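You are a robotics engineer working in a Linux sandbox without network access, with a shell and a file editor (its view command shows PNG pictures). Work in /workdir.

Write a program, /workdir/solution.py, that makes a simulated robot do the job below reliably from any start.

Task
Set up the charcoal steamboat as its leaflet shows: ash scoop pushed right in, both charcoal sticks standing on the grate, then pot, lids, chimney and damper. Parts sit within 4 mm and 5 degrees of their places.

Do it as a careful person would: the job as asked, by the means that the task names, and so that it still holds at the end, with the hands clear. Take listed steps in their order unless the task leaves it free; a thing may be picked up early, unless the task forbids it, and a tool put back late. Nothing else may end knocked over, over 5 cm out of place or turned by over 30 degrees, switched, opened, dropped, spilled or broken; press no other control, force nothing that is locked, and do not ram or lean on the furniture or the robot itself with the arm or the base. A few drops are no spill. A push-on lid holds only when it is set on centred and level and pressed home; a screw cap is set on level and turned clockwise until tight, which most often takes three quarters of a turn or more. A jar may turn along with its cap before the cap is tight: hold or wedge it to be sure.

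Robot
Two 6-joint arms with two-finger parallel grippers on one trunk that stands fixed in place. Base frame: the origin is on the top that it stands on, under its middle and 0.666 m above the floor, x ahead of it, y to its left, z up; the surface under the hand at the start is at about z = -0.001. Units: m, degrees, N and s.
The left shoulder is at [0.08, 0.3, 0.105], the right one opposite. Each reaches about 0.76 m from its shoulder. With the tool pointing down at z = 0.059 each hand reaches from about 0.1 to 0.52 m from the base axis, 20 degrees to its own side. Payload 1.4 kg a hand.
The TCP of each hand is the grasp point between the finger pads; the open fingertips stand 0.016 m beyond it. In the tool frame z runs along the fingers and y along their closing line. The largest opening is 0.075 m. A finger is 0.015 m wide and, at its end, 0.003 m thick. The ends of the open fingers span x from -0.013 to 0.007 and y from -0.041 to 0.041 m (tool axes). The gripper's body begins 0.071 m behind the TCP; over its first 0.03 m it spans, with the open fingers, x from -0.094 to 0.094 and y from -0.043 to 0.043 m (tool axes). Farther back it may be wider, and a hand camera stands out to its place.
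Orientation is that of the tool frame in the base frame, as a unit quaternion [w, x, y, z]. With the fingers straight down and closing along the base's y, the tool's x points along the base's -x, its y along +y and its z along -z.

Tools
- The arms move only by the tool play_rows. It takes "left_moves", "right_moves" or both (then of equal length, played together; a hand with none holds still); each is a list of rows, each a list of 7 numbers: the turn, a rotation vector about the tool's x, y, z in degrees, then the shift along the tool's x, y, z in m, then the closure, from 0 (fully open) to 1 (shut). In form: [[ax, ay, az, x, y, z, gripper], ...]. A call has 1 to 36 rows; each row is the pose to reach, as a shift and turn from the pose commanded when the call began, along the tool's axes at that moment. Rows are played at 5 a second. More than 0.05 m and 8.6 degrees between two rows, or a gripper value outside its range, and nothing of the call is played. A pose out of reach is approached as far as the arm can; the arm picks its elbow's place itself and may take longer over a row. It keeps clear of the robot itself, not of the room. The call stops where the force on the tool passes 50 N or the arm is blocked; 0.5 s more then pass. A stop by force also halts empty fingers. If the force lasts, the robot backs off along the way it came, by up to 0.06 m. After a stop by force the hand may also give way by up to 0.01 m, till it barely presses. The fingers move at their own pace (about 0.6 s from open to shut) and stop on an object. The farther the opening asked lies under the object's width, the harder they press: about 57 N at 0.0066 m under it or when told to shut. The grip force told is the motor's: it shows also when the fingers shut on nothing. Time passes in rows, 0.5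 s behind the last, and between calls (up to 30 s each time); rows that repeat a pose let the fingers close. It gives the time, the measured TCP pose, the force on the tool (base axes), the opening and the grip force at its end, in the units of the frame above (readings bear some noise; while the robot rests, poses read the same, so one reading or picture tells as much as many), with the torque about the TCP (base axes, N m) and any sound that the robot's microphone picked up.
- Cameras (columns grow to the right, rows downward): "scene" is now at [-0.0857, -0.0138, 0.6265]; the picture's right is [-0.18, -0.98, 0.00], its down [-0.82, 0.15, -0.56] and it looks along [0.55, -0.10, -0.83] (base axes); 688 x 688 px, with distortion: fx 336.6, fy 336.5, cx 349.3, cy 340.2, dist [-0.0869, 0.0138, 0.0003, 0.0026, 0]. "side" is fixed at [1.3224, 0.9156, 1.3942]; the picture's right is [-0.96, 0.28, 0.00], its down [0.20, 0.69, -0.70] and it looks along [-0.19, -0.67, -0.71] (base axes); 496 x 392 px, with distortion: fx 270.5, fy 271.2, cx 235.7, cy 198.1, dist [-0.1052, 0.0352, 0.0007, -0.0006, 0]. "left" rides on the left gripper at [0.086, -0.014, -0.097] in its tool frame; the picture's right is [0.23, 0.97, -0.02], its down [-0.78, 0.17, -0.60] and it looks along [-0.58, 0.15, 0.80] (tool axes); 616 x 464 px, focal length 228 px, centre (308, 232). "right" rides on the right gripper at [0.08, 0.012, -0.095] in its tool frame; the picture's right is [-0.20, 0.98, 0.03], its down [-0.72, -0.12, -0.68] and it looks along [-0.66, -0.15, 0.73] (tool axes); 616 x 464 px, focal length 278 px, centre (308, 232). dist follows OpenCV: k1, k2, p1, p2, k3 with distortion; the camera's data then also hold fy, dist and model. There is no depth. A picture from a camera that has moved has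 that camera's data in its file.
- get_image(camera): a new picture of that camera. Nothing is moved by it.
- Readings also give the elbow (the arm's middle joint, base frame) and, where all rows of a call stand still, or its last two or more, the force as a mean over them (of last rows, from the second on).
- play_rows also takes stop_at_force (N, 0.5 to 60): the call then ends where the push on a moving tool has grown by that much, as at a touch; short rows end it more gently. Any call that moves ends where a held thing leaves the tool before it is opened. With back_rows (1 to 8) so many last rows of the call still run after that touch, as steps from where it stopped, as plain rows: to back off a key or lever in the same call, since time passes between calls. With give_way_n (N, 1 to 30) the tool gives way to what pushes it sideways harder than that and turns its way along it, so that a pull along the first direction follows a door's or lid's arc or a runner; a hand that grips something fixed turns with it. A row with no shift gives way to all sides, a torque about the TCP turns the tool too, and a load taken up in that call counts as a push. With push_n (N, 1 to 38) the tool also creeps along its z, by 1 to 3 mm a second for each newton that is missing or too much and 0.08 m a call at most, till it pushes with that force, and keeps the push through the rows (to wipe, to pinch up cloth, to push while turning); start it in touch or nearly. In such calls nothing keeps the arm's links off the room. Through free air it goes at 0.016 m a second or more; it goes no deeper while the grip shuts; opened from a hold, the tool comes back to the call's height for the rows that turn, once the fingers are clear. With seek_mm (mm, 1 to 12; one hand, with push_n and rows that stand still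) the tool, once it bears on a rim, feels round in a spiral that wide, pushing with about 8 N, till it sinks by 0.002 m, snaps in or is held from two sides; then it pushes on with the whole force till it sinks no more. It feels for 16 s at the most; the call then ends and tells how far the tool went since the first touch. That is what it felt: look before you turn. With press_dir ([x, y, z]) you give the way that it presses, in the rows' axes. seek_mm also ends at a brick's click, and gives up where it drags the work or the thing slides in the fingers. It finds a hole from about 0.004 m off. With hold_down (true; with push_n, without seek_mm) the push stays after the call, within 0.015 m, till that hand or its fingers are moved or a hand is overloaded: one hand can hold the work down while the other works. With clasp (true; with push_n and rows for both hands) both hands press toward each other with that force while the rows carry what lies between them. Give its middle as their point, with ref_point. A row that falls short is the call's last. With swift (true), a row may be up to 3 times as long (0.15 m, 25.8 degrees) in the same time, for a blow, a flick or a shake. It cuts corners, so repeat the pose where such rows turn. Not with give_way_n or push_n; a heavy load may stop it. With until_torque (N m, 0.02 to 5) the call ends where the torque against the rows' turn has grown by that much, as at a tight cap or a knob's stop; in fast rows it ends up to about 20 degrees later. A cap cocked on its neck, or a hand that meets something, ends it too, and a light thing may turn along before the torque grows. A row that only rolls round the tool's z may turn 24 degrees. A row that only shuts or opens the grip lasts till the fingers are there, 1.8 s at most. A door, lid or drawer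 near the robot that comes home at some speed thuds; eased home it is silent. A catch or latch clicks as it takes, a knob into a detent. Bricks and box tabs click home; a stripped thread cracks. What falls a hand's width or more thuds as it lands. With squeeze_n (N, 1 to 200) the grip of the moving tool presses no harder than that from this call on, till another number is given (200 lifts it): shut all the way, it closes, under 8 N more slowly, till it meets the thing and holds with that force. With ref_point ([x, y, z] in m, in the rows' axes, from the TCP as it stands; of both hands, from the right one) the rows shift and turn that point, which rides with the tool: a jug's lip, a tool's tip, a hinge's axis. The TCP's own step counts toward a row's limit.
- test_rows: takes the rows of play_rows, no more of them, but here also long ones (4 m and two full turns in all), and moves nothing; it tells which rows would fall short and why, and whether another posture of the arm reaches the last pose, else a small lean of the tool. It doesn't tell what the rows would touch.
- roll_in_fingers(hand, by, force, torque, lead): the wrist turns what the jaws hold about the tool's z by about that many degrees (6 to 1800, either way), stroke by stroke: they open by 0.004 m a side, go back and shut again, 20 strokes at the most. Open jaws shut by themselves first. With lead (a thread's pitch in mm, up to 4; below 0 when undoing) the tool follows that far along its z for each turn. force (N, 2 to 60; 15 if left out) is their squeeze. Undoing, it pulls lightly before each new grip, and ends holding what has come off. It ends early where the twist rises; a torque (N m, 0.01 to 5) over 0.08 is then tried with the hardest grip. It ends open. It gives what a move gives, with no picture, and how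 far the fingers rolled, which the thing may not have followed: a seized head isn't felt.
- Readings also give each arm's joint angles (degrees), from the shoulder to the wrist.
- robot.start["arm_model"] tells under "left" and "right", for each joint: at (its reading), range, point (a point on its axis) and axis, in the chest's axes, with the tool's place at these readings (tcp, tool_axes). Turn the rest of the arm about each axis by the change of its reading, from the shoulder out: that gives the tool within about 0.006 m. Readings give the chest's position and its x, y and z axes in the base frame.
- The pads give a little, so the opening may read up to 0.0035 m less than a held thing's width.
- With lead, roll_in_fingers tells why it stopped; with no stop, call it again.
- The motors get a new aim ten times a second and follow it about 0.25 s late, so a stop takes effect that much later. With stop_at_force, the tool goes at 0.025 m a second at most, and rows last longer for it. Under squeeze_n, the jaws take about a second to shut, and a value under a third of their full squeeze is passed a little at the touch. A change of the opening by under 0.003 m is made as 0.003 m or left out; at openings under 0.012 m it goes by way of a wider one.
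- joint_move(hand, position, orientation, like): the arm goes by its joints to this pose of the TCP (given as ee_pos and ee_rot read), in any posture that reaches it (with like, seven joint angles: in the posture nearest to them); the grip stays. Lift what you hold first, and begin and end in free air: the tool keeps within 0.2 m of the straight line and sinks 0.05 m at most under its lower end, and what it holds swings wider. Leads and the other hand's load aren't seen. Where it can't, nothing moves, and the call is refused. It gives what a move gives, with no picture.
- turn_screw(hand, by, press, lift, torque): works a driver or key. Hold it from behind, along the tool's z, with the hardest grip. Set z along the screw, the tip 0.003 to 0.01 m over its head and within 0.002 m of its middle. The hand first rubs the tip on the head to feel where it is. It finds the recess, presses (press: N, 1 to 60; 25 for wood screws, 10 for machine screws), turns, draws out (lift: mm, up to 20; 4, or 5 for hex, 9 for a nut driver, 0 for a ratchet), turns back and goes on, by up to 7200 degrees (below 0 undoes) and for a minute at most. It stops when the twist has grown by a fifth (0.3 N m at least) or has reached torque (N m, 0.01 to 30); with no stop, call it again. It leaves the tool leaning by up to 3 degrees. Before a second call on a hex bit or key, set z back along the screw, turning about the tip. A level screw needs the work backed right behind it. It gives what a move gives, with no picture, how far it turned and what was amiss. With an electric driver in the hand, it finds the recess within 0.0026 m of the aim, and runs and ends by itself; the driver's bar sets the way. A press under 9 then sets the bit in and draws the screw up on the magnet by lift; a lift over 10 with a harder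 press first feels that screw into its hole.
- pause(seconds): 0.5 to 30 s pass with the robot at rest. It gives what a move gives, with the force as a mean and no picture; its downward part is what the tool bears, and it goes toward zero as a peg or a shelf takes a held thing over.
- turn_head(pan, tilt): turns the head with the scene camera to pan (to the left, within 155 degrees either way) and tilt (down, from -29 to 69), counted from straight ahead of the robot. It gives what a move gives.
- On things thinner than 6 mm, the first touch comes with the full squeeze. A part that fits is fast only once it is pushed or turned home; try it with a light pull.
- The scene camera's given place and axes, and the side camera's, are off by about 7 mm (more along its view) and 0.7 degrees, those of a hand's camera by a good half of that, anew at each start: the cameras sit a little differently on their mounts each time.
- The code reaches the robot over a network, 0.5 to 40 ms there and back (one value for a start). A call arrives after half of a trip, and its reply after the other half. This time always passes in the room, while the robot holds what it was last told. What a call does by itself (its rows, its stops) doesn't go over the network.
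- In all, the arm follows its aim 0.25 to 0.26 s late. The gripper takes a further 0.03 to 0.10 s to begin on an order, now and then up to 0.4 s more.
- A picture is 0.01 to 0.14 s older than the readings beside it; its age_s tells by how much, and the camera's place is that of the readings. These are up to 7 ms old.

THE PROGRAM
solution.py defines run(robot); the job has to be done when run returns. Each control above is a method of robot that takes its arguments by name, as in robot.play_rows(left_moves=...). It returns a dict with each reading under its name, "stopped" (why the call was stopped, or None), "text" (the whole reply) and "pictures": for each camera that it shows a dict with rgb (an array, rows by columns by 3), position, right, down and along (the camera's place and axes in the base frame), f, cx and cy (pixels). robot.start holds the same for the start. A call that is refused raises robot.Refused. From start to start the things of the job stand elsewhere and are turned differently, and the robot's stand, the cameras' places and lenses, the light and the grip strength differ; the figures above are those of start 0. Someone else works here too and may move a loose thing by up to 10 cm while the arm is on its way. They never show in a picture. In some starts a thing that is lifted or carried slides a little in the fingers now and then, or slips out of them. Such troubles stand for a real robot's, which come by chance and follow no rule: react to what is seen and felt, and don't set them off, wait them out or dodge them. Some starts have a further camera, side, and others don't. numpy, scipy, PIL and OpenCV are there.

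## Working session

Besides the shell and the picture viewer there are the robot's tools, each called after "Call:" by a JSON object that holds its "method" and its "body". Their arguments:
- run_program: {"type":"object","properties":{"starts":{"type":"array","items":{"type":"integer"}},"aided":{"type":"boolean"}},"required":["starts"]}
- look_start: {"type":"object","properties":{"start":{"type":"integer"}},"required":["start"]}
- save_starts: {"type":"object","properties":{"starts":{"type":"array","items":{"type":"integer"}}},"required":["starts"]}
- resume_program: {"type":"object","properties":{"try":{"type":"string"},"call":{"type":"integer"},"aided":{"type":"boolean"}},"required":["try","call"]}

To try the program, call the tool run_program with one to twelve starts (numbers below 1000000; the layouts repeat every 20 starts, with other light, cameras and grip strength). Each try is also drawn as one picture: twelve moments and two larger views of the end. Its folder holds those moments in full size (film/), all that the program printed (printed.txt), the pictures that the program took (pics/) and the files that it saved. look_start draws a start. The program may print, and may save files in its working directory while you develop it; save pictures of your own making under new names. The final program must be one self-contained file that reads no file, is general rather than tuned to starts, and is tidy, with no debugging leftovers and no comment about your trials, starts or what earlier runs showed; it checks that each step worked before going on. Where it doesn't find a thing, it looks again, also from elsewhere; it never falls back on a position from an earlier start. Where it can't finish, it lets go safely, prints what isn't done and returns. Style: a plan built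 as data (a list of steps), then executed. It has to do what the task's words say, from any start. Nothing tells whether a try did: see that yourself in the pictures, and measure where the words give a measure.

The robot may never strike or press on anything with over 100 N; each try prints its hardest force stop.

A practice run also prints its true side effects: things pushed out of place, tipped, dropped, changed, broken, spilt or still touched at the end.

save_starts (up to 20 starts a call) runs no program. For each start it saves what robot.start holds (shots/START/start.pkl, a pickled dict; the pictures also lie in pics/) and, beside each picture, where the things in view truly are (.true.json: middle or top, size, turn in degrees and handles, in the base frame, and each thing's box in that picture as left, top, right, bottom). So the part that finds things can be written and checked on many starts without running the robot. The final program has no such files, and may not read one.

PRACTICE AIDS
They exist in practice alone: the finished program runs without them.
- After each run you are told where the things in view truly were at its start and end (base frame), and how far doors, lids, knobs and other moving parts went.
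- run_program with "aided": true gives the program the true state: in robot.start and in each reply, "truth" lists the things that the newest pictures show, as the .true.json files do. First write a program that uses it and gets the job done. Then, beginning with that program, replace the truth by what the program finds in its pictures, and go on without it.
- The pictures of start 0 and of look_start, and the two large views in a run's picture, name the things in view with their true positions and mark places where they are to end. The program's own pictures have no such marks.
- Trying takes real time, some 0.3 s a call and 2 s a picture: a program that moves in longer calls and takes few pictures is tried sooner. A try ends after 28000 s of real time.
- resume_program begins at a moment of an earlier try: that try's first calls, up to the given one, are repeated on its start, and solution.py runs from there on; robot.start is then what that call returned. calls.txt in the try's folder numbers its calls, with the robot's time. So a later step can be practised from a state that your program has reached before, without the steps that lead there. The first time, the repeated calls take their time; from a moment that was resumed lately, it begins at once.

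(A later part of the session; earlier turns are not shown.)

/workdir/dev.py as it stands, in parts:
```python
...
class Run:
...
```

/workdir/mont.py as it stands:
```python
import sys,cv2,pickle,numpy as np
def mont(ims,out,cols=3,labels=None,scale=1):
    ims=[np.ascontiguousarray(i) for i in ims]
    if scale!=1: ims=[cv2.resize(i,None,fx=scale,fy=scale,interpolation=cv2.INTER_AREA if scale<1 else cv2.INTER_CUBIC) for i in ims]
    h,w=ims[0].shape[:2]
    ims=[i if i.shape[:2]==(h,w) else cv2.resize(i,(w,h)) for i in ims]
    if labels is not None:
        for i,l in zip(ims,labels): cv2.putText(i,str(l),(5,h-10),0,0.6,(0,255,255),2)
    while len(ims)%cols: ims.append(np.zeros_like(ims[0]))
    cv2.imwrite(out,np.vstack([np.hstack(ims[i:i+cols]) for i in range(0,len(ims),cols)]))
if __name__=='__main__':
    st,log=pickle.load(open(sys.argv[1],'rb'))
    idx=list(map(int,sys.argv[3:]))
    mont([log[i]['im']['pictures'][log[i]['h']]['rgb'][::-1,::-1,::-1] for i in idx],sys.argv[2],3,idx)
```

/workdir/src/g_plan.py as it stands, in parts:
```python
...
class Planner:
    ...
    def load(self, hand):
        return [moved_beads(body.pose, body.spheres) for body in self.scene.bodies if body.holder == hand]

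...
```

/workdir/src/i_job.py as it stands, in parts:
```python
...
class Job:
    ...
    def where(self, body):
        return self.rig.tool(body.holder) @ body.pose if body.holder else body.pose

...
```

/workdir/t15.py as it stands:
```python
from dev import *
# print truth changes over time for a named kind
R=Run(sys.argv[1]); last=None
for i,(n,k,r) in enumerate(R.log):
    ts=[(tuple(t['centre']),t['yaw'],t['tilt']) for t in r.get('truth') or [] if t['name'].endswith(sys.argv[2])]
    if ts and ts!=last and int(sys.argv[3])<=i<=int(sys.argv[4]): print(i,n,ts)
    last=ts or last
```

```bash
cd /workdir && python - <<'E' 2>/dev/null
from dev import *
D=pickle.load(open('v/fric.pkl','rb')); d=np.vstack([v for k,v in D.items() if k!='28'])
g=d[(d[:,1]==1)&~((d[:,2]==1)&(d[:,-1]>.04))]; c0,q0,c,q1=g[:,3:9],g[:,9:15],g[:,15:21],g[:,21:27]
for j in range(6):
    x=(c-q0)[:,j]; e=(c-q1)[:,j]*np.sign(x); B=[0,.1,.2,.3,.5,.8,1.5,3,99]
    print(j,*[f'{b}:{np.median(e[m]):+.2f}±{np.std(e[m]):.2f}({m.sum()})' for a,b in zip(B,B[1:]) for m in [(abs(x)>a)&(abs(x)<=b)]])
R=Run(28)
for i in(67,70,73): r=R.log[i][2]; print(r['right_ft_force'],r['right_joint angles'],len(R.log[i][1]['right_moves']))
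E
for s in 26 27 30 31 32 33 34; do awk '/MOVE scoop/{s=""} /line up/{sub(/.*line up /,""); s=s $0 " "} /MOVE grate/{print s; exit}' runs/015_start$s/notes.txt | tr -s ' '; done
```

```text
0 0.1:+0.02±0.13(132) 0.2:+0.02±0.12(94) 0.3:+0.07±0.12(42) 0.5:+0.07±0.15(56) 0.8:+0.11±0.19(17) 1.5:-0.02±0.21(4) 3:+0.31±0.13(6) 99:+0.17±0.15(17)
1 0.1:+0.06±0.11(31) 0.2:+0.04±0.12(39) 0.3:+0.08±0.16(25) 0.5:+0.17±0.20(41) 0.8:+0.13±0.17(56) 1.5:+0.20±0.20(67) 3:+0.17±0.20(76) 99:+0.14±0.22(33)
2 0.1:+0.04±0.29(10) 0.2:-0.00±0.15(17) 0.3:+0.01±0.13(6) 0.5:+0.06±0.25(22) 0.8:+0.08±0.29(16) 1.5:+0.09±0.27(37) 3:+0.08±0.20(67) 99:+0.09±0.28(193)
3 0.1:+0.03±0.09(9) 0.2:+0.04±0.17(11) 0.3:+0.14±0.22(14) 0.5:+0.00±0.22(15) 0.8:+0.28±0.23(23) 1.5:+0.44±0.43(25) 3:+0.26±0.40(78) 99:+0.35±0.30(193)
4 0.1:+0.06±0.11(68) 0.2:+0.12±0.13(55) 0.3:+0.23±0.12(51) 0.5:+0.25±0.20(88) 0.8:+0.35±0.17(73) 1.5:+0.46±0.86(25) 3:+0.50±0.23(8) 99:+nan±nan(0)
5 0.1:+0.04±0.13(71) 0.2:+0.12±0.15(74) 0.3:+0.17±0.15(49) 0.5:+0.19±0.13(79) 0.8:+0.31±0.15(54) 1.5:+0.27±0.14(13) 3:+0.37±0.30(9) 99:+0.40±0.30(19)
[-1.5, -3.1, -0.8] [74.7, 17.5, 0.0, 100.4, 52.1, 107.8, 69.5] 4
[-1.8, -3.8, -1.7] [72.3, 19.1, 0.0, 98.6, 52.3, 107.7, 67.7] 5
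[-4.2, -3.2, 1.9] [69.5, 21.2, 0.0, 95.5, 54.2, 105.9, 64.8] 6
[-0.9 -1.2 -0.6] 0.6 [-1.1 -0.8 -2.1] 0.9 [-0.4 -0.8 -1.5] 0.3 [ 0.9 -0.5 0.5] 0.7 
[-1.2 -0.3 0. ] 0.2 [-0.7 1. -0.7] 0.3 [-0.4 0.1 -0.4] 0.2 [-0.3 0.5 -0.3] 0.5 
[ 0.2 1.1 -0. ] 0.6 [-0.2 -0.9 -0.1] 1.0 [-18.8 -1.9 -1.4] 1.9 [ 2.9 -0.2 -1.4] 0.4 [ 0.6 1.1 -0.3] 0.5 [-0.4 -1.2 1.2] 0.7 [ 1.2 -1.5 -0.5] 0.8 [ 0.1 -1.2 -0.3] 0.8 
[-1.2 -0.4 0.8] 0.8 [-2.2 -0.2 -0.6] 0.5 [-1.3 -1.1 -1.9] 0.5 [ 0.3 -0.5 -1.1] 0.4 [-0.4 -0.4 0.9] 0.6 [ 0.8 -0. 1.4] 0.5 
[3.5 1.9 1.1] 1.7 [ 0.4 0.4 -0.3] 1.0 [-2.5 0.2 -0.5] 0.7 [-0.9 -0.1 -0.8] 1.1 [-2.5 -1. -1.7] 1.8 [-1.2 -0.4 -2.7] 1.1 [-1.2 0.5 -1. ] 0.9 [-1.7 -1. -0.4] 0.4 
[-1.6 -0.1 1.3] 1.3 [-1.1 -0.7 -1.3] 0.5 [ 0.3 0.2 -0.5] 0.9 [-1.4 -0.2 0. ] 0.7 
[-1.9 -0.5 1.1] 1.1 [-0.7 -0.4 -0.5] 1.4 [-0.3 -0.2 0.1] 0.9 [-0.7 0.1 0.1] 0.4 [0.6 0.8 0.5] 0.7 
```

```bash
cd /workdir && python t15.py 30 stand 0 400; grep -B9 -A7 "line up \[-18.8" runs/015_start30/notes.txt | sed -E 's/ (boar|pot|fid|sid|grat|chim|damp|ftic|stic):[^ ]+//g' | cut -c1-110; python t15.py 30 scoop 36 75 | cut -c1-60; grep -B22 -A1 TROUBLE runs/015_start32/notes.txt | grep -v look | cut -c1-110
```

```text
0 get_image [((0.334, -0.065, 0.048), -88.0, 0)]
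[37 104s]   look 8 l r stan:9/9 scoo*:7/6
[38 110s]   glide right [  1.6   1.4 -72.3] left [ 0.5 -0.6 -0. ] 0.3
[40 112s]   look 10 l r stan:9/8 scoo*:6/6
[40 113s] line up [ 0.2  1.1 -0. ] 0.6
[41 117s]   glide right [15.9 -0.5 -1.1] left [-0.1  1.4 -0.3] 0.6
[43 120s]   look 12 l r stan:9/9 scoo*:6/6
[43 120s] line up [-0.2 -0.9 -0.1] 1.0
[44 126s]   glide right [20.4  1.6 -0.5] left [17.1  1.7 -0.6] 4.4
[46 128s]   look 14 l r stan:9/9 scoo*:7/6
[46 128s] line up [-18.8  -1.9  -1.4] 1.9
[47 135s]   glide right [-17.9   0.8   1.1] left [-2.3 -0.7  0.8] 0.5
[48 138s]   glide right [-2.3 -0.7  0.8] left [-0.8 -0.3  1. ] 0.5
[50 140s]   look 16 l r stan:9/9 scoo*:6/6
[50 141s] line up [ 2.9 -0.2 -1.4] 0.4
[51 145s]   glide right [-2.9 -0.2  1.4] left [-0.2 -0.5  0.6] 0.3
[53 147s]   look 18 l r stan:9/8 scoo*:6/6
[53 147s] line up [ 0.6  1.1 -0.3] 0.5
37 play_rows [((0.216, -0.068, 0.04), -87.0, 2)]
40 play_rows [((0.232, -0.07, 0.039), -88.0, 2)]
43 play_rows [((0.233, -0.071, 0.037), -88.0, 1)]
46 play_rows [((0.221, -0.069, 0.039), -88.0, 1)]
47 play_rows [((0.219, -0.069, 0.039), -88.0, 1)]
50 play_rows [((0.216, -0.068, 0.04), -87.0, 1)]
53 play_rows [((0.231, -0.07, 0.04), -87.0, 1)]
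56 play_rows [((0.253, -0.07, 0.038), -88.0, 1)]
59 play_rows [((0.283, -0.068, 0.037), -88.0, 0)]
62 play_rows [((0.294, -0.068, 0.037), -88.0, 1)]
65 play_rows [((0.294, -0.068, 0.036), -88.0, 0)]
[201 584s] line up [0.9 6.7 1.6] 1.9
[202 594s]   glide right [-0.8 -6.2 20.5] left [-3.1 -6.  -1.2] 1.9
[203 598s]   glide right [-3.1 -6.  -1.2] left [-3.  -5.2 -3.1] 1.8
[205 601s]   regained second stick 0.5 0.9 [  1.9  -0.2  -0.4  -0.3 -18.8  -0.2]
[205 601s] line up [3.1 1.9 3.6] 21.2
[206 618s]   glide right [-3.4 -7.4 -5.6] left [0.6 2.1 2.5] 1.3
[208 623s] line up [-0.5 -2.7 -3. ] 1.5
[209 627s]   glide right [0.4 2.4 2.8] left [-0.5  1.7  2.1] 1.1
[211 629s] line up [ 1.4 -2.5 -2.4] 0.8
[212 633s]   glide right [ -1.4   2.4 -19.7] left [-0.7  2.   0.1] 0.7
[214 636s]   regained second stick 0.5 0.6 [ 6.5 -0.1 -4.4  0.1  7.3  0. ]
[214 637s] line up [2.4 6.6 4.8] 6.3
[215 645s]   glide right [-2.1 -5.5 -2.9] left [-1.8 -5.8 -5.1] 2.6
[217 647s] line up [0.4 7.3 4.9] 4.1
[218 657s]   glide right [-0.5 -6.5 18.1] left [-1.3 -4.4 -4.7] 2.1
[218 657s] TROUBLE the second stick doesn't go home
[219 663s]   glide right [ 0.  0. 40.] left [-1.  -0.2  2.1] 0.0
```

```bash
cd /workdir && grep -E "MOVE" runs/015_start32/notes.txt | cut -c1-100 | sed -n 3,8p; sed -n '/MOVE second stick/,/^\[201/p' runs/015_start32/notes.txt | grep -v look | head -32 | tail -26 | cut -c1-100; python t15.py 32 stick 170 220 | cut -c1-110
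```

```text
[103 286s] MOVE first stick left cost 2.6 to [299.4 -94.5  51.2] tilt 50.0 width 26.9
[137 378s] MOVE second stick left cost 9.0 to [245.2  64.6  11.6] tilt 20.0 width 42.8
[160 451s] MOVE second stick right cost 3.6 to [301.9 -56.1  93.6] tilt 60.0 width 26.9
[235 716s] MOVE second stick right cost 1.6 to [301.3 -57.   93.6] tilt 20.0 width 26.9
[261 776s] MOVE pot left cost 0.4 to [300.3 -76.1  66.4] tilt 30.0 width 42.9
[290 855s] MOVE second lid right cost 0.2 to [299.6 -75.  128.2] tilt 20.0 width 19.5
[153 428s] line up [-1.   1.4  0.8] 0.3
[154 431s]   glide left [ 1.  -1.4 -6.8] left [-0.2 -0.8 -1.4] 0.3
[156 434s] sits? second stick [0.  1.2 0.4] 0.2
[158 439s]   glide left [ 0.  0. 40.] left [ 0.4 -0.6  1.6] 0.3
[160 451s] MOVE second stick right cost 3.6 to [301.9 -56.1  93.6] tilt 60.0 width 26.9
[166 475s]   glide right [-1.   1.2 -8.1] left [ 0.8  0.3 -0.4] 0.3
[167 477s]   glide right [  0.8   0.3 -30.4] left [-0.7 -0.4 -1.8] 0.4
[169 479s]   glide right [ 0.5 -1.1 -1.3] left [0.6 0.1 0.3] 0.4
[171 483s] opening 26.2 for 26.9
[172 487s]   glide right [ 0.  0. 40.] left [0.3 0.2 2.6] 0.2
[177 505s]   glide right [ -0.8   0.3 -28.5] left [ 0.5  1.  -0.3] 0.6
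[179 507s] line up [-0.3 -1.6  0.4] 0.4
[180 510s]   glide right [  0.3   1.5 -22.4] left [-0.9  0.8  0.6] 0.5
[182 513s] line up [ 0.7 -1.  -0.4] 0.5
[183 518s]   glide right [-0.7  1.  -6.1] left [-1.7 -1.  -1.3] 0.6
[185 522s]   regained second stick 0.4 0.5 [ 10.1  -0.1  -0.2  -0.2 -19.1  -0.1]
[185 523s] sits? second stick [3.2 2.6 1. ] 19.4
[186 536s]   glide right [-3.2 -6.4 21.7] left [ 0.9  0.6 -0.5] 0.3
[187 538s]   glide right [ 0.9  0.6 -0.5] left [ 1.2  0.6 -0.2] 0.3
[189 541s]   regained second stick 0.5 0.8 [-8.6  0.1  1.2  0.3 18.   0.2]
[189 541s] line up [-2.6 -2.2 -1.1] 20.0
[190 552s]   glide right [2.7 6.4 4.6] left [-0.8 -0.8  0.3] 0.4
[192 555s] line up [ 2.1 -0.2 -0.6] 0.3
[193 558s]   glide right [-2.1  0.3  0.6] left [-0.7 -0.6  0.4] 0.1
[195 560s] line up [ 1.   0.5 -0.6] 0.3
[196 564s]   glide right [ -1.1  -0.5 -21.4] left [-0.4 -0.1  0.3] 0.2
170 play_rows [((0.272, 0.068, 0.021), 91.0, 90), ((0.304, -0.093, 0.082), -34.0, 0)]
171 play_rows [((0.272, 0.067, 0.058), 91.0, 90), ((0.304, -0.093, 0.082), -34.0, 0)]
173 play_rows [((0.308, -0.054, 0.137), -33.0, 1), ((0.304, -0.093, 0.082), -34.0, 0)]
176 play_rows [((0.307, -0.055, 0.109), -33.0, 0), ((0.304, -0.094, 0.082), -34.0, 0)]
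179 play_rows [((0.307, -0.055, 0.086), -33.0, 0), ((0.304, -0.094, 0.082), -34.0, 0)]
182 play_rows [((0.31, -0.054, 0.082), -33.0, 1), ((0.304, -0.094, 0.082), -34.0, 0)]
185 play_rows [((0.305, -0.056, 0.107), -31.0, 20), ((0.304, -0.094, 0.082), -34.0, 0)]
186 play_rows [((0.304, -0.056, 0.107), -31.0, 20), ((0.304, -0.094, 0.082), -34.0, 0)]
189 play_rows [((0.309, -0.054, 0.108), -32.0, 0), ((0.304, -0.094, 0.082), -34.0, 0)]
192 play_rows [((0.308, -0.053, 0.108), -32.0, 0), ((0.304, -0.094, 0.082), -34.0, 0)]
195 play_rows [((0.307, -0.053, 0.086), -32.0, 0), ((0.304, -0.094, 0.082), -34.0, 0)]
198 play_rows [((0.308, -0.051, 0.088), -30.0, 20), ((0.304, -0.095, 0.082), -34.0, 0)]
201 play_rows [((0.31, -0.051, 0.11), -30.0, 20), ((0.304, -0.096, 0.082), -34.0, 0)]
202 play_rows [((0.31, -0.052, 0.112), -30.0, 20), ((0.304, -0.096, 0.082), -34.0, 1)]
205 play_rows [((0.306, -0.057, 0.105), -33.0, 1), ((0.304, -0.096, 0.082), -34.0, 0)]
208 play_rows [((0.308, -0.057, 0.106), -33.0, 0), ((0.304, -0.096, 0.082), -34.0, 0)]
211 play_rows [((0.308, -0.058, 0.087), -33.0, 0), ((0.304, -0.096, 0.082), -34.0, 0)]
214 play_rows [((0.307, -0.057, 0.089), -31.0, 3), ((0.304, -0.096, 0.082), -34.0, 0)]
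217 play_rows [((0.308, -0.059, 0.112), -31.0, 5), ((0.304, -0.099, 0.083), -34.0, 7)]
218 play_rows [((0.309, -0.061, 0.149), -32.0, 5), ((0.304, -0.096, 0.082), -34.0, 0)]
219 play_rows [((0.35, -0.195, 0.067), -28.0, 8), ((0.304, -0.096, 0.082), -34.0, 0)]
```

```bash
cd /workdir && python - <<'E' 2>/dev/null
from dev import *
D=pickle.load(open('v/fric.pkl','rb'))
def res(band,gain,clip=.2):
    out=[]
    for k,d in D.items():
        if k=='28': continue
        for hand in(0,1):
            lead=np.zeros(6)
            for r in d[(d[:,0]==hand)&~((d[:,2]==1)&(d[:,-1]>.0405))]:
                c0,q0,c,q1=r[3:27].reshape(4,6)
                if np.abs(c-c0).max()<1e-3: continue
                e=c-q1-lead-band*np.clip((q1-q0)/.1,-1,1); moved=np.abs(q1-q0)>.1
                if r[1]: out.append(np.where(moved,e,np.nan))
                lead=lead+np.clip(gain*e,-clip,clip)*moved
    return np.nanmean(np.abs(out),0)
for g in(.15,.3,.5):
    B=[0,.05,.1,.15,.2,.25,.3,.35,.4]; E=np.array([res(b,g) for b in B]); print(g,'none',E[0],'best',E.min(0),np.array(B)[E.argmin(0)])
E
```

```text
0.15 none [0.12 0.18 0.22 0.33 0.26 0.21] best [0.12 0.16 0.21 0.26 0.22 0.19] [0.   0.1  0.1  0.25 0.15 0.1 ]
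0.3 none [0.12 0.18 0.23 0.34 0.24 0.2 ] best [0.12 0.16 0.21 0.26 0.21 0.19] [0.   0.1  0.1  0.25 0.15 0.1 ]
0.5 none [0.12 0.18 0.23 0.34 0.23 0.19] best [0.12 0.17 0.22 0.27 0.21 0.19] [0.   0.1  0.1  0.25 0.1  0.05]
```

```bash
cd /workdir && wc -l src/*.py && cat src/i_job.py
```

```text
   92 src/a_geom.py
  151 src/b_solids.py
   90 src/c_parts.py
  117 src/d_arm.py
  159 src/e_vision.py
  449 src/f_scene.py
  235 src/g_plan.py
  182 src/h_robot.py
  335 src/i_job.py
 1810 total


# ---------------------------------------------------------------- the job

Step = collections.namedtuple("Step", "what shape on seat yaw way aim inward", defaults=[0])


def from_above(*heights):
    return [(0, 0, height) for height in (*heights, -1.5)]


# A seat is in mm and degrees, from the part that takes it and along the stand's axes.
# A way lists offsets from the seat; at each the part is lined up to within `aim` mm.
# A part with play is drawn `inward` by that share of its way to the stand's axis, so that offsets don't add up.
PLAN = [
    Step("the ash scoop pushed into the stand", SCOOP, "stand", (0, -38.8, 11.8), 0,
         [(0, -80, 75), (0, -78, 3), (0, -62, 2), (0, -42, 1.5), (0, -12, 1.5), (0, 4.5, 0)], 2),
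    Step("the grate in the stand", GRATE, "stand", (0, 0, 45.3), 0, from_above(55, 34), 1.7),
    Step("one charcoal stick on the grate", STICK, "grate", (21, 0, 5.5), 0, from_above(55, 27, 5), 2, 0.5),
    Step("the other charcoal stick on the grate", STICK, "grate", (-21, 0, 5.5), 0, from_above(55, 27, 5), 2, 0.5),
    Step("the pot on the stand", POT, "stand", (0, 0, 66), 0, from_above(48, 14), 1.1),
    Step("one half lid on the pot", LID, "pot", (0.4, 0, 61.9), 90, from_above(35, 13), 1.5, 0.3),
    Step("the other half lid on the pot", LID, "pot", (-0.4, 0, 61.9), -90, from_above(35, 13, 6), 1.5, 0.3),
    Step("the chimney on the pot", CHIMNEY, "pot", (0, 0, 91.5), 0, from_above(40, 22), 0.9),
    Step("the damper in the chimney", DAMPER, "chimney", (0, 0, 64.3), 0, from_above(32, 13), 1.3, 0.4),
]
ATTEMPTS = 10
SQUEEZE = 35
TOLERANCE = 4 * MM, 5 * DEG


class Job:
    """Carries out the plan's steps and checks each of them with the cameras."""

    def __init__(self, robot):
        self.rig = Rig(robot)
        self.scene, self.planner = self.rig.scene, self.rig.planner
        self.stand = self.scene.parts["stand"]
        self.unloaded_lead, self.allowance = None, 1

    # ------------------------------------------------------------ judging

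    def where(self, body):
        return self.rig.tool(body.holder) @ body.pose if body.holder else body.pose

    def frame(self, step):
        origin = self.scene.parts[step.on].pose[:3, 3]
        return flat_pose(origin + step.inward * (self.stand.pose[:3, 3] - origin) * [1, 1, 0], yaw_of(self.stand.pose))

    def seat(self, step):
        return self.frame(step) @ flat_pose(np.array(step.seat) * MM * self.stand.scale, step.yaw * DEG)

    def off(self, body, goal):
        """How far a part is from a goal: the shift of its middle, and the angle."""
        T, middle = self.where(body), body.shape.middle * body.scale
        goal = max(body.alike(goal), key=lambda alike: np.trace(alike[:3, :3].T @ T[:3, :3]))
        turned = twist_between(T, goal)[3:]
        return apply(T, middle) - apply(goal, middle), norm(turned if body.shape.period else turned[:2])

    def misfit(self, body, goal):
        """How far a part is from a goal, as a share of the tolerance."""
        shift, angle = self.off(body, goal)
        return np.divide((norm(shift * [1, 1, 0.7]), angle), TOLERANCE).max()

    def seated(self, step):
        """The part that sits in the step's seat, if any."""
        return next((body for body in self.scene.bodies
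                     if body.base and body.shape is step.shape and self.misfit(body, self.seat(step)) < 1), None)

    def spare(self, shape):
        taken = [self.seated(step) for step in PLAN]
        return [body for body in self.scene.bodies if body.shape is shape and body not in taken]

    # ------------------------------------------------------------ seeing

    def look_round(self, points, distance, elevation, earlier=()):
        """Views of each point from the empty hands, each from another side."""
        views, hands = list(earlier), [hand for hand in HANDS if not self.scene.held(hand)]
        for point, hand in itertools.product(points, hands):
            with contextlib.suppress(Trouble):
                self.rig.face(hand, point, distance, elevation, [view.camera[:3, 3] for view in views[-4:]])
                views += self.rig.look(hand)
        return views

    def inspect(self, body):
        """Tells whether fresh views show a part about where it is believed to be."""
        body.doubt(spread(1.5, 1.5, 2) if body is not self.stand else spread(1.5, 0, 0.5, 0))
        views = self.look_round([body.middle], 0.22, 45 * DEG)
        return bool(views) and self.scene.confirm(views, body, spread(4, 4, 4) if body is not self.stand else PUSHED)

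    def search(self, body):
        """Looks for a part, first round where it was last, then all over the board. Tells whether it was found."""
        board, last, views = self.scene.board, body.middle * [1, 1, 0.3], []
        all_over = apply(board.pose, corners((-0.75, 0, 0.75), (-1, 0.5), [0]) * BOARD.high * board.scale)
        seats = [self.seat(step) for step in PLAN if step.shape is body.shape and self.seated(step) in (None, body)]
        for points, needed in (([last], 0.72), ([last] * 2, 0.6), (all_over, 0.5)):
            views = self.look_round(points, 0.28, 60 * DEG, views)
            snapshot(self.scene, views, 2, body)  # DEV
            if views and self.scene.find(views, body, needed, None, seats):
                self.scene.fit(self.scene.best_views(views, body, 5), [body], (3, 2), fresh=False)
                self.scene.belief.keep()
                body.doubt(spread(1, 0.1, 1, 0.3))
                note("found", body.name, body.middle / MM, yaw_of(body.pose) / DEG, tilt_of(body.pose) / DEG)  # DEV
                return True
        return False

    def take_stock(self):
        """Searches for the parts that are lost, and looks again at those that may have been moved."""
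        for body in sorted(self.scene.parts.values(), key=lambda body: body.known):
            if not body.known or (body.suspect and not body.holder and not self.inspect(body)):
                body.known = self.search(body) or bool(body.base) or body is self.stand
            body.suspect = False

    def lose(self, body, why):
        body.assume(self.where(body), spread(4, 4, 4))
        body.known = False
        for near in self.scene.bodies:
            if near.shape is STICK and norm((near.middle - body.middle)[:2]) < body.shape.radius + 0.05:
                near.suspect = True
        raise Trouble(f"the {body.name} {why}")

    def watch_loose(self, hand, body):
        """Looks whether a part is still where it was."""
        body.doubt(spread(1.5, 0.1, 2, 0.2))
        before = body.middle
        if not self.scene.confirm(self.rig.look(hand), body, spread(6, 0.1, 6, 0.2)) or norm(body.middle - before) > 0.02:
            self.lose(body, "isn't where it was")

    def watch_held(self, body, width, *hands):
        """Feels whether a part is still in the fingers, and looks how it sits there and where the stand is."""
        if self.rig.opening[body.holder] < 0.6 * width:
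            self.lose(body, "has left the fingers")
        views = self.rig.look(*hands)
        for swings in ((-20, -10, 0, 10, 20), (-50, -40, -30, 30, 40, 50)):
            slid = [nudge(np.array([x * MM, 0, z * MM, 0, swing * DEG, 0])) @ body.pose
                    for x, z in ((0, 0), (0, 8), (7, 3), (-7, 3)) for swing in swings]
            if self.scene.confirm(views, body, SLIDE, slid):
                break
        self.scene.confirm(views, self.stand, PUSHED)

    # ------------------------------------------------------------ handling

    def close_on(self, move):
        """Lowers the open fingers round a part and shuts them."""
        rig, body, hand = self.rig, move.body, move.hand
        rig.glide(hand, shifted(body.pose, 0.75 * HOVER) @ move.grip)
        for _ in range(3):
            arrived = rig.glide(hand, body.pose @ move.grip)
            self.watch_loose(hand, body)
            if not arrived:
                self.planner.bar(hand, rig.joints[hand])
                raise Trouble(f"the fingers don't get down to the {body.name}")
            if norm(twist_between(rig.tool(hand), body.pose @ move.grip)[:3]) < 1.6 * MM:
                break
        rig.set_fingers(hand, 0, squeeze_n=200 if body.shape is POT else SQUEEZE)
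        note("opening", rig.opening[hand] / MM, "for", move.width / MM)  # DEV
        if abs(rig.opening[hand] + MM - move.width) > 6 * MM:
            self.lose(body, "isn't between the fingers")
        body.assume(inverse(rig.tool(hand)) @ body.pose, spread(1.2, 2.5, 2.5), hand)

    def fetch(self, move):
        """Sends the other hand to watch the goal, and picks the part up."""
        rig, body, hand, arm = self.rig, move.body, move.hand, self.scene.arms[move.hand]
        stations = arm.joints(np.array([shifted(body.pose, HOVER), shifted(move.goal, move.way[0]), move.goal]) @ move.grip)
        swept = self.planner.sweep(hand, resample(stations, 15 * DEG), move.width,
                                   [moved_beads(inverse(move.grip), body.spheres)])
        rig.face(other(hand), move.goal[:3, 3], 0.2, 35 * DEG, [(move.goal @ move.grip @ arm.mount)[:3, 3]], swept)
        if not rig.travel_first(hand, stations[0]):
            rig.look(hand)
            raise Trouble(f"the {hand} arm was stopped on its way")
        self.watch_loose(hand, body)
        rig.set_fingers(hand, move.width + FINGER_ROOM)
        try:
            self.close_on(move)
        except Trouble:
            rig.set_fingers(hand, max(move.width + FINGER_ROOM, rig.opening[hand] + 3 * MM))
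            rig.glide(hand, shifted(rig.tool(hand), HOVER))
            raise
        self.unloaded_lead = rig.lead[hand]
        rig.glide(hand, shifted(rig.tool(hand), HOVER), guard=None)
        rig.allow_for_sag(hand)
        self.watch_held(body, move.width, hand)
        if norm(twist_between(move.grip, inverse(body.pose)) / SLIDE * [1, 0, 1, 0, 1, 0]) > 2.5:
            if np.isinf(self.planner.costs_as_held(body, move.width, [move.goal], move.way)[0]):
                raise Trouble(f"the {body.name} has slid too far in the fingers")

    def line_up(self, body, width, goal, aim):
        """Steers a held part to a pose by sight; `goal` gives that pose as it is believed to be.
        Tells whether nothing was in its way."""
        for _ in range(3):
            arrived = self.rig.glide(body.holder, goal() @ inverse(body.pose))
            self.watch_held(body, width, *HANDS)
            shift, angle = self.off(body, goal())
            note("line up", shift / MM, angle / DEG)  # DEV
            if not arrived or (norm(shift * [1, 1, 0.6]) < aim and angle < 1.5 * DEG):
                break
        return arrived

    def deliver(self, move, frame=pose, aim=3 * MM):
        """Brings the held part along its way to the goal, which stays fixed to the frame, and lets go of it."""
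        rig, body, hand = self.rig, move.body, move.hand

        def goal(offset=0 * Z):
            return shifted(frame() @ move.goal, offset)

        start = goal(move.way[0])
        arrived = rig.travel_first(hand, self.scene.arms[hand].joints(start @ inverse(body.pose)))
        self.watch_held(body, move.width, *HANDS)
        if not arrived:
            raise Trouble(f"the {hand} arm was stopped on its way")
        if self.stand.suspect or norm(twist_between(start, goal(move.way[0]))[:3]) > 0.025:
            raise Trouble("the stand isn't where it was")
        rig.allow_for_sag(hand)
        if norm(self.off(body, goal(move.way[0]))[0][:2]) > 3 * MM:
            rig.glide(hand, goal(move.way[0]) @ inverse(body.pose))
        for _ in range(3):
            if all(self.line_up(body, move.width, functools.partial(goal, offset), aim) for offset in move.way[1:-1]):
                rig.glide(hand, goal(move.way[-1]) @ inverse(body.pose))
                self.watch_held(body, move.width, *HANDS)
                note("sits?", body.name, self.off(body, goal())[0] / MM, self.off(body, goal())[1] / DEG)  # DEV
                if self.misfit(body, goal()) < self.allowance:
                    return self.let_go(hand, move.way[0] * Z)
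            rig.glide(hand, goal(move.way[1]) @ inverse(body.pose))
        raise Trouble(f"the {body.name} doesn't go home")

    def let_go(self, hand, rise):
        """Lets the ground take the part's weight, opens, rises, and looks whether it and its twin have stayed."""
        rig, body = self.rig, self.scene.held(hand)
        sag, rig.lead[hand] = rig.lead[hand] - self.unloaded_lead, self.unloaded_lead
        if norm(sag) > DEG:
            rig.glide(hand, rig.tool(hand))
        body.assume(self.where(body), spread(1.2, 1.5, 2))
        rig.set_fingers(hand, rig.opening[hand] + FINGER_ROOM)
        rig.glide(hand, shifted(rig.tool(hand), rise))
        views = rig.look(*HANDS)
        for twin in self.scene.bodies:
            if twin.base and twin.shape is body.shape:
                twin.suspect = not self.scene.confirm(views, twin, spread(3, 0.5, 4, 0.5))
        if not self.scene.confirm(views, body, spread(3, 4, 4)):
            self.lose(body, "didn't stay where it was put")

    def set_down(self, body):
        """Puts a held part on the nearest free place that the hand can reach, at rest if it can."""
        hand, width = body.holder, self.rig.opening[body.holder]
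        self.rig.glide(hand, shifted(self.rig.tool(hand), HOVER))
        now = self.where(body)
        for rest in (body.nearest_rest(now), now):
            places = sorted(self.planner.free_places(body, rest),
                            key=lambda place: norm(twist_between(place, now) * [5, 5, 5, 1, 1, 1]))[:150]
            costs = self.planner.costs_as_held(body, width, places, LOWERING)
            if np.isfinite(costs).any():
                return self.deliver(Move(0, body, hand, None, width, places[costs.argmin()], LOWERING))
        raise Trouble(f"there is no room for the {body.name}")

    def withdraw(self):
        """Gets both hands empty and out of the way."""
        for body in filter(None, map(self.scene.held, HANDS)):
            self.set_down(body)
        for hand in sorted(HANDS, key=lambda hand: -self.rig.tool(hand)[2, 3]) * 2:
            with contextlib.suppress(Trouble):
                self.rig.park(hand)

    # ------------------------------------------------------------ steps

    def accept(self, step):
        """Takes a part as seated if it is seen so. One that seems just off is first looked at from other sides."""
        for body in self.spare(step.shape):
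            if self.allowance < self.misfit(body, self.seat(step)) < 1.6:
                self.inspect(body)
            seat = self.seat(step)
            if self.misfit(body, seat) < 3: note("SITS?", body.name, self.off(body, seat)[0] / MM, self.off(body, seat)[1] / DEG)  # DEV
            if self.misfit(body, seat) < self.allowance:
                T = max(body.alike(body.pose), key=lambda alike: alike[2, 2])
                body.assume(flat_pose((*T[:2, 3], seat[2, 3]), yaw_of(T)), spread(0.7, 0.1, 0.7, 0.4), base=self.stand)
                return True
        return False

    def advance(self, step):
        """Makes one move toward the step's end."""
        seat, frame = self.seat(step), self.frame(step)
        way = np.array(step.way) * MM * self.stand.scale @ frame[:3, :3].T
        moves = [self.planner.move(body, seat, way) for body in self.spare(step.shape)]
        if not moves:
            raise Trouble(f"no part is to be seen for {step.what}")
        move = min(moves, key=lambda move: move.cost)
        note("MOVE", move.body.name, move.hand, "cost", move.cost, "to", move.goal[:3, 3] / MM, "tilt", np.arctan2(*-(move.goal @ move.grip)[2, [0, 2]]) / DEG, "width", move.width / MM)  # DEV
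        if np.isinf(move.cost):
            self.lose(move.body, "can't be taken where it seems to be")
        self.fetch(move)
        self.deliver(move._replace(goal=inverse(frame) @ move.goal), functools.partial(self.frame, step), step.aim * MM)

    def perform(self, plan):
        """Works on the first step that isn't done, until all are. Only late attempts may use up the tolerance."""
        tries, troubled = collections.Counter(), False
        while step := next((step for step in plan if not self.seated(step)), None):
            tries[step.what] += 1
            if tries[step.what] > ATTEMPTS:
                raise Trouble("all attempts failed")
            self.allowance = min(0.65 + 0.05 * tries[step.what], 0.95)
            try:
                self.take_stock()
                if troubled:
                    self.withdraw()
                troubled = False
                if all(map(self.seated, plan[:plan.index(step)])) and not self.accept(step):
                    self.advance(step)
            except Trouble as trouble:
                print(f"Trying again, as {trouble}.")
                note("TROUBLE", trouble)  # DEV
                troubled = True

    def finish(self):
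        """Withdraws. A part that finds no place is lowered until it is borne, and left there."""
        try:
            self.withdraw()
        except Trouble:
            for body in filter(None, map(self.scene.held, HANDS)):
                with contextlib.suppress(Trouble):
                    height = body.points(self.where(body))[:, 2].min()
                    self.rig.glide(body.holder, shifted(self.rig.tool(body.holder), -height * Z), guard=GUARD / 2)
                    self.let_go(body.holder, HOVER)
            with contextlib.suppress(Trouble):
                self.withdraw()


def run(robot):
    job = Job(robot)
    try:
        job.rig.survey()
        job.perform(PLAN)
    except Trouble as trouble:
        print(f"Stopping, as {trouble}.")
    job.finish()
    missing = [step.what for step in PLAN if not job.seated(step)]
    print("Not done: " + "; ".join(missing) + "." if missing else "The steamboat is set up.")
```

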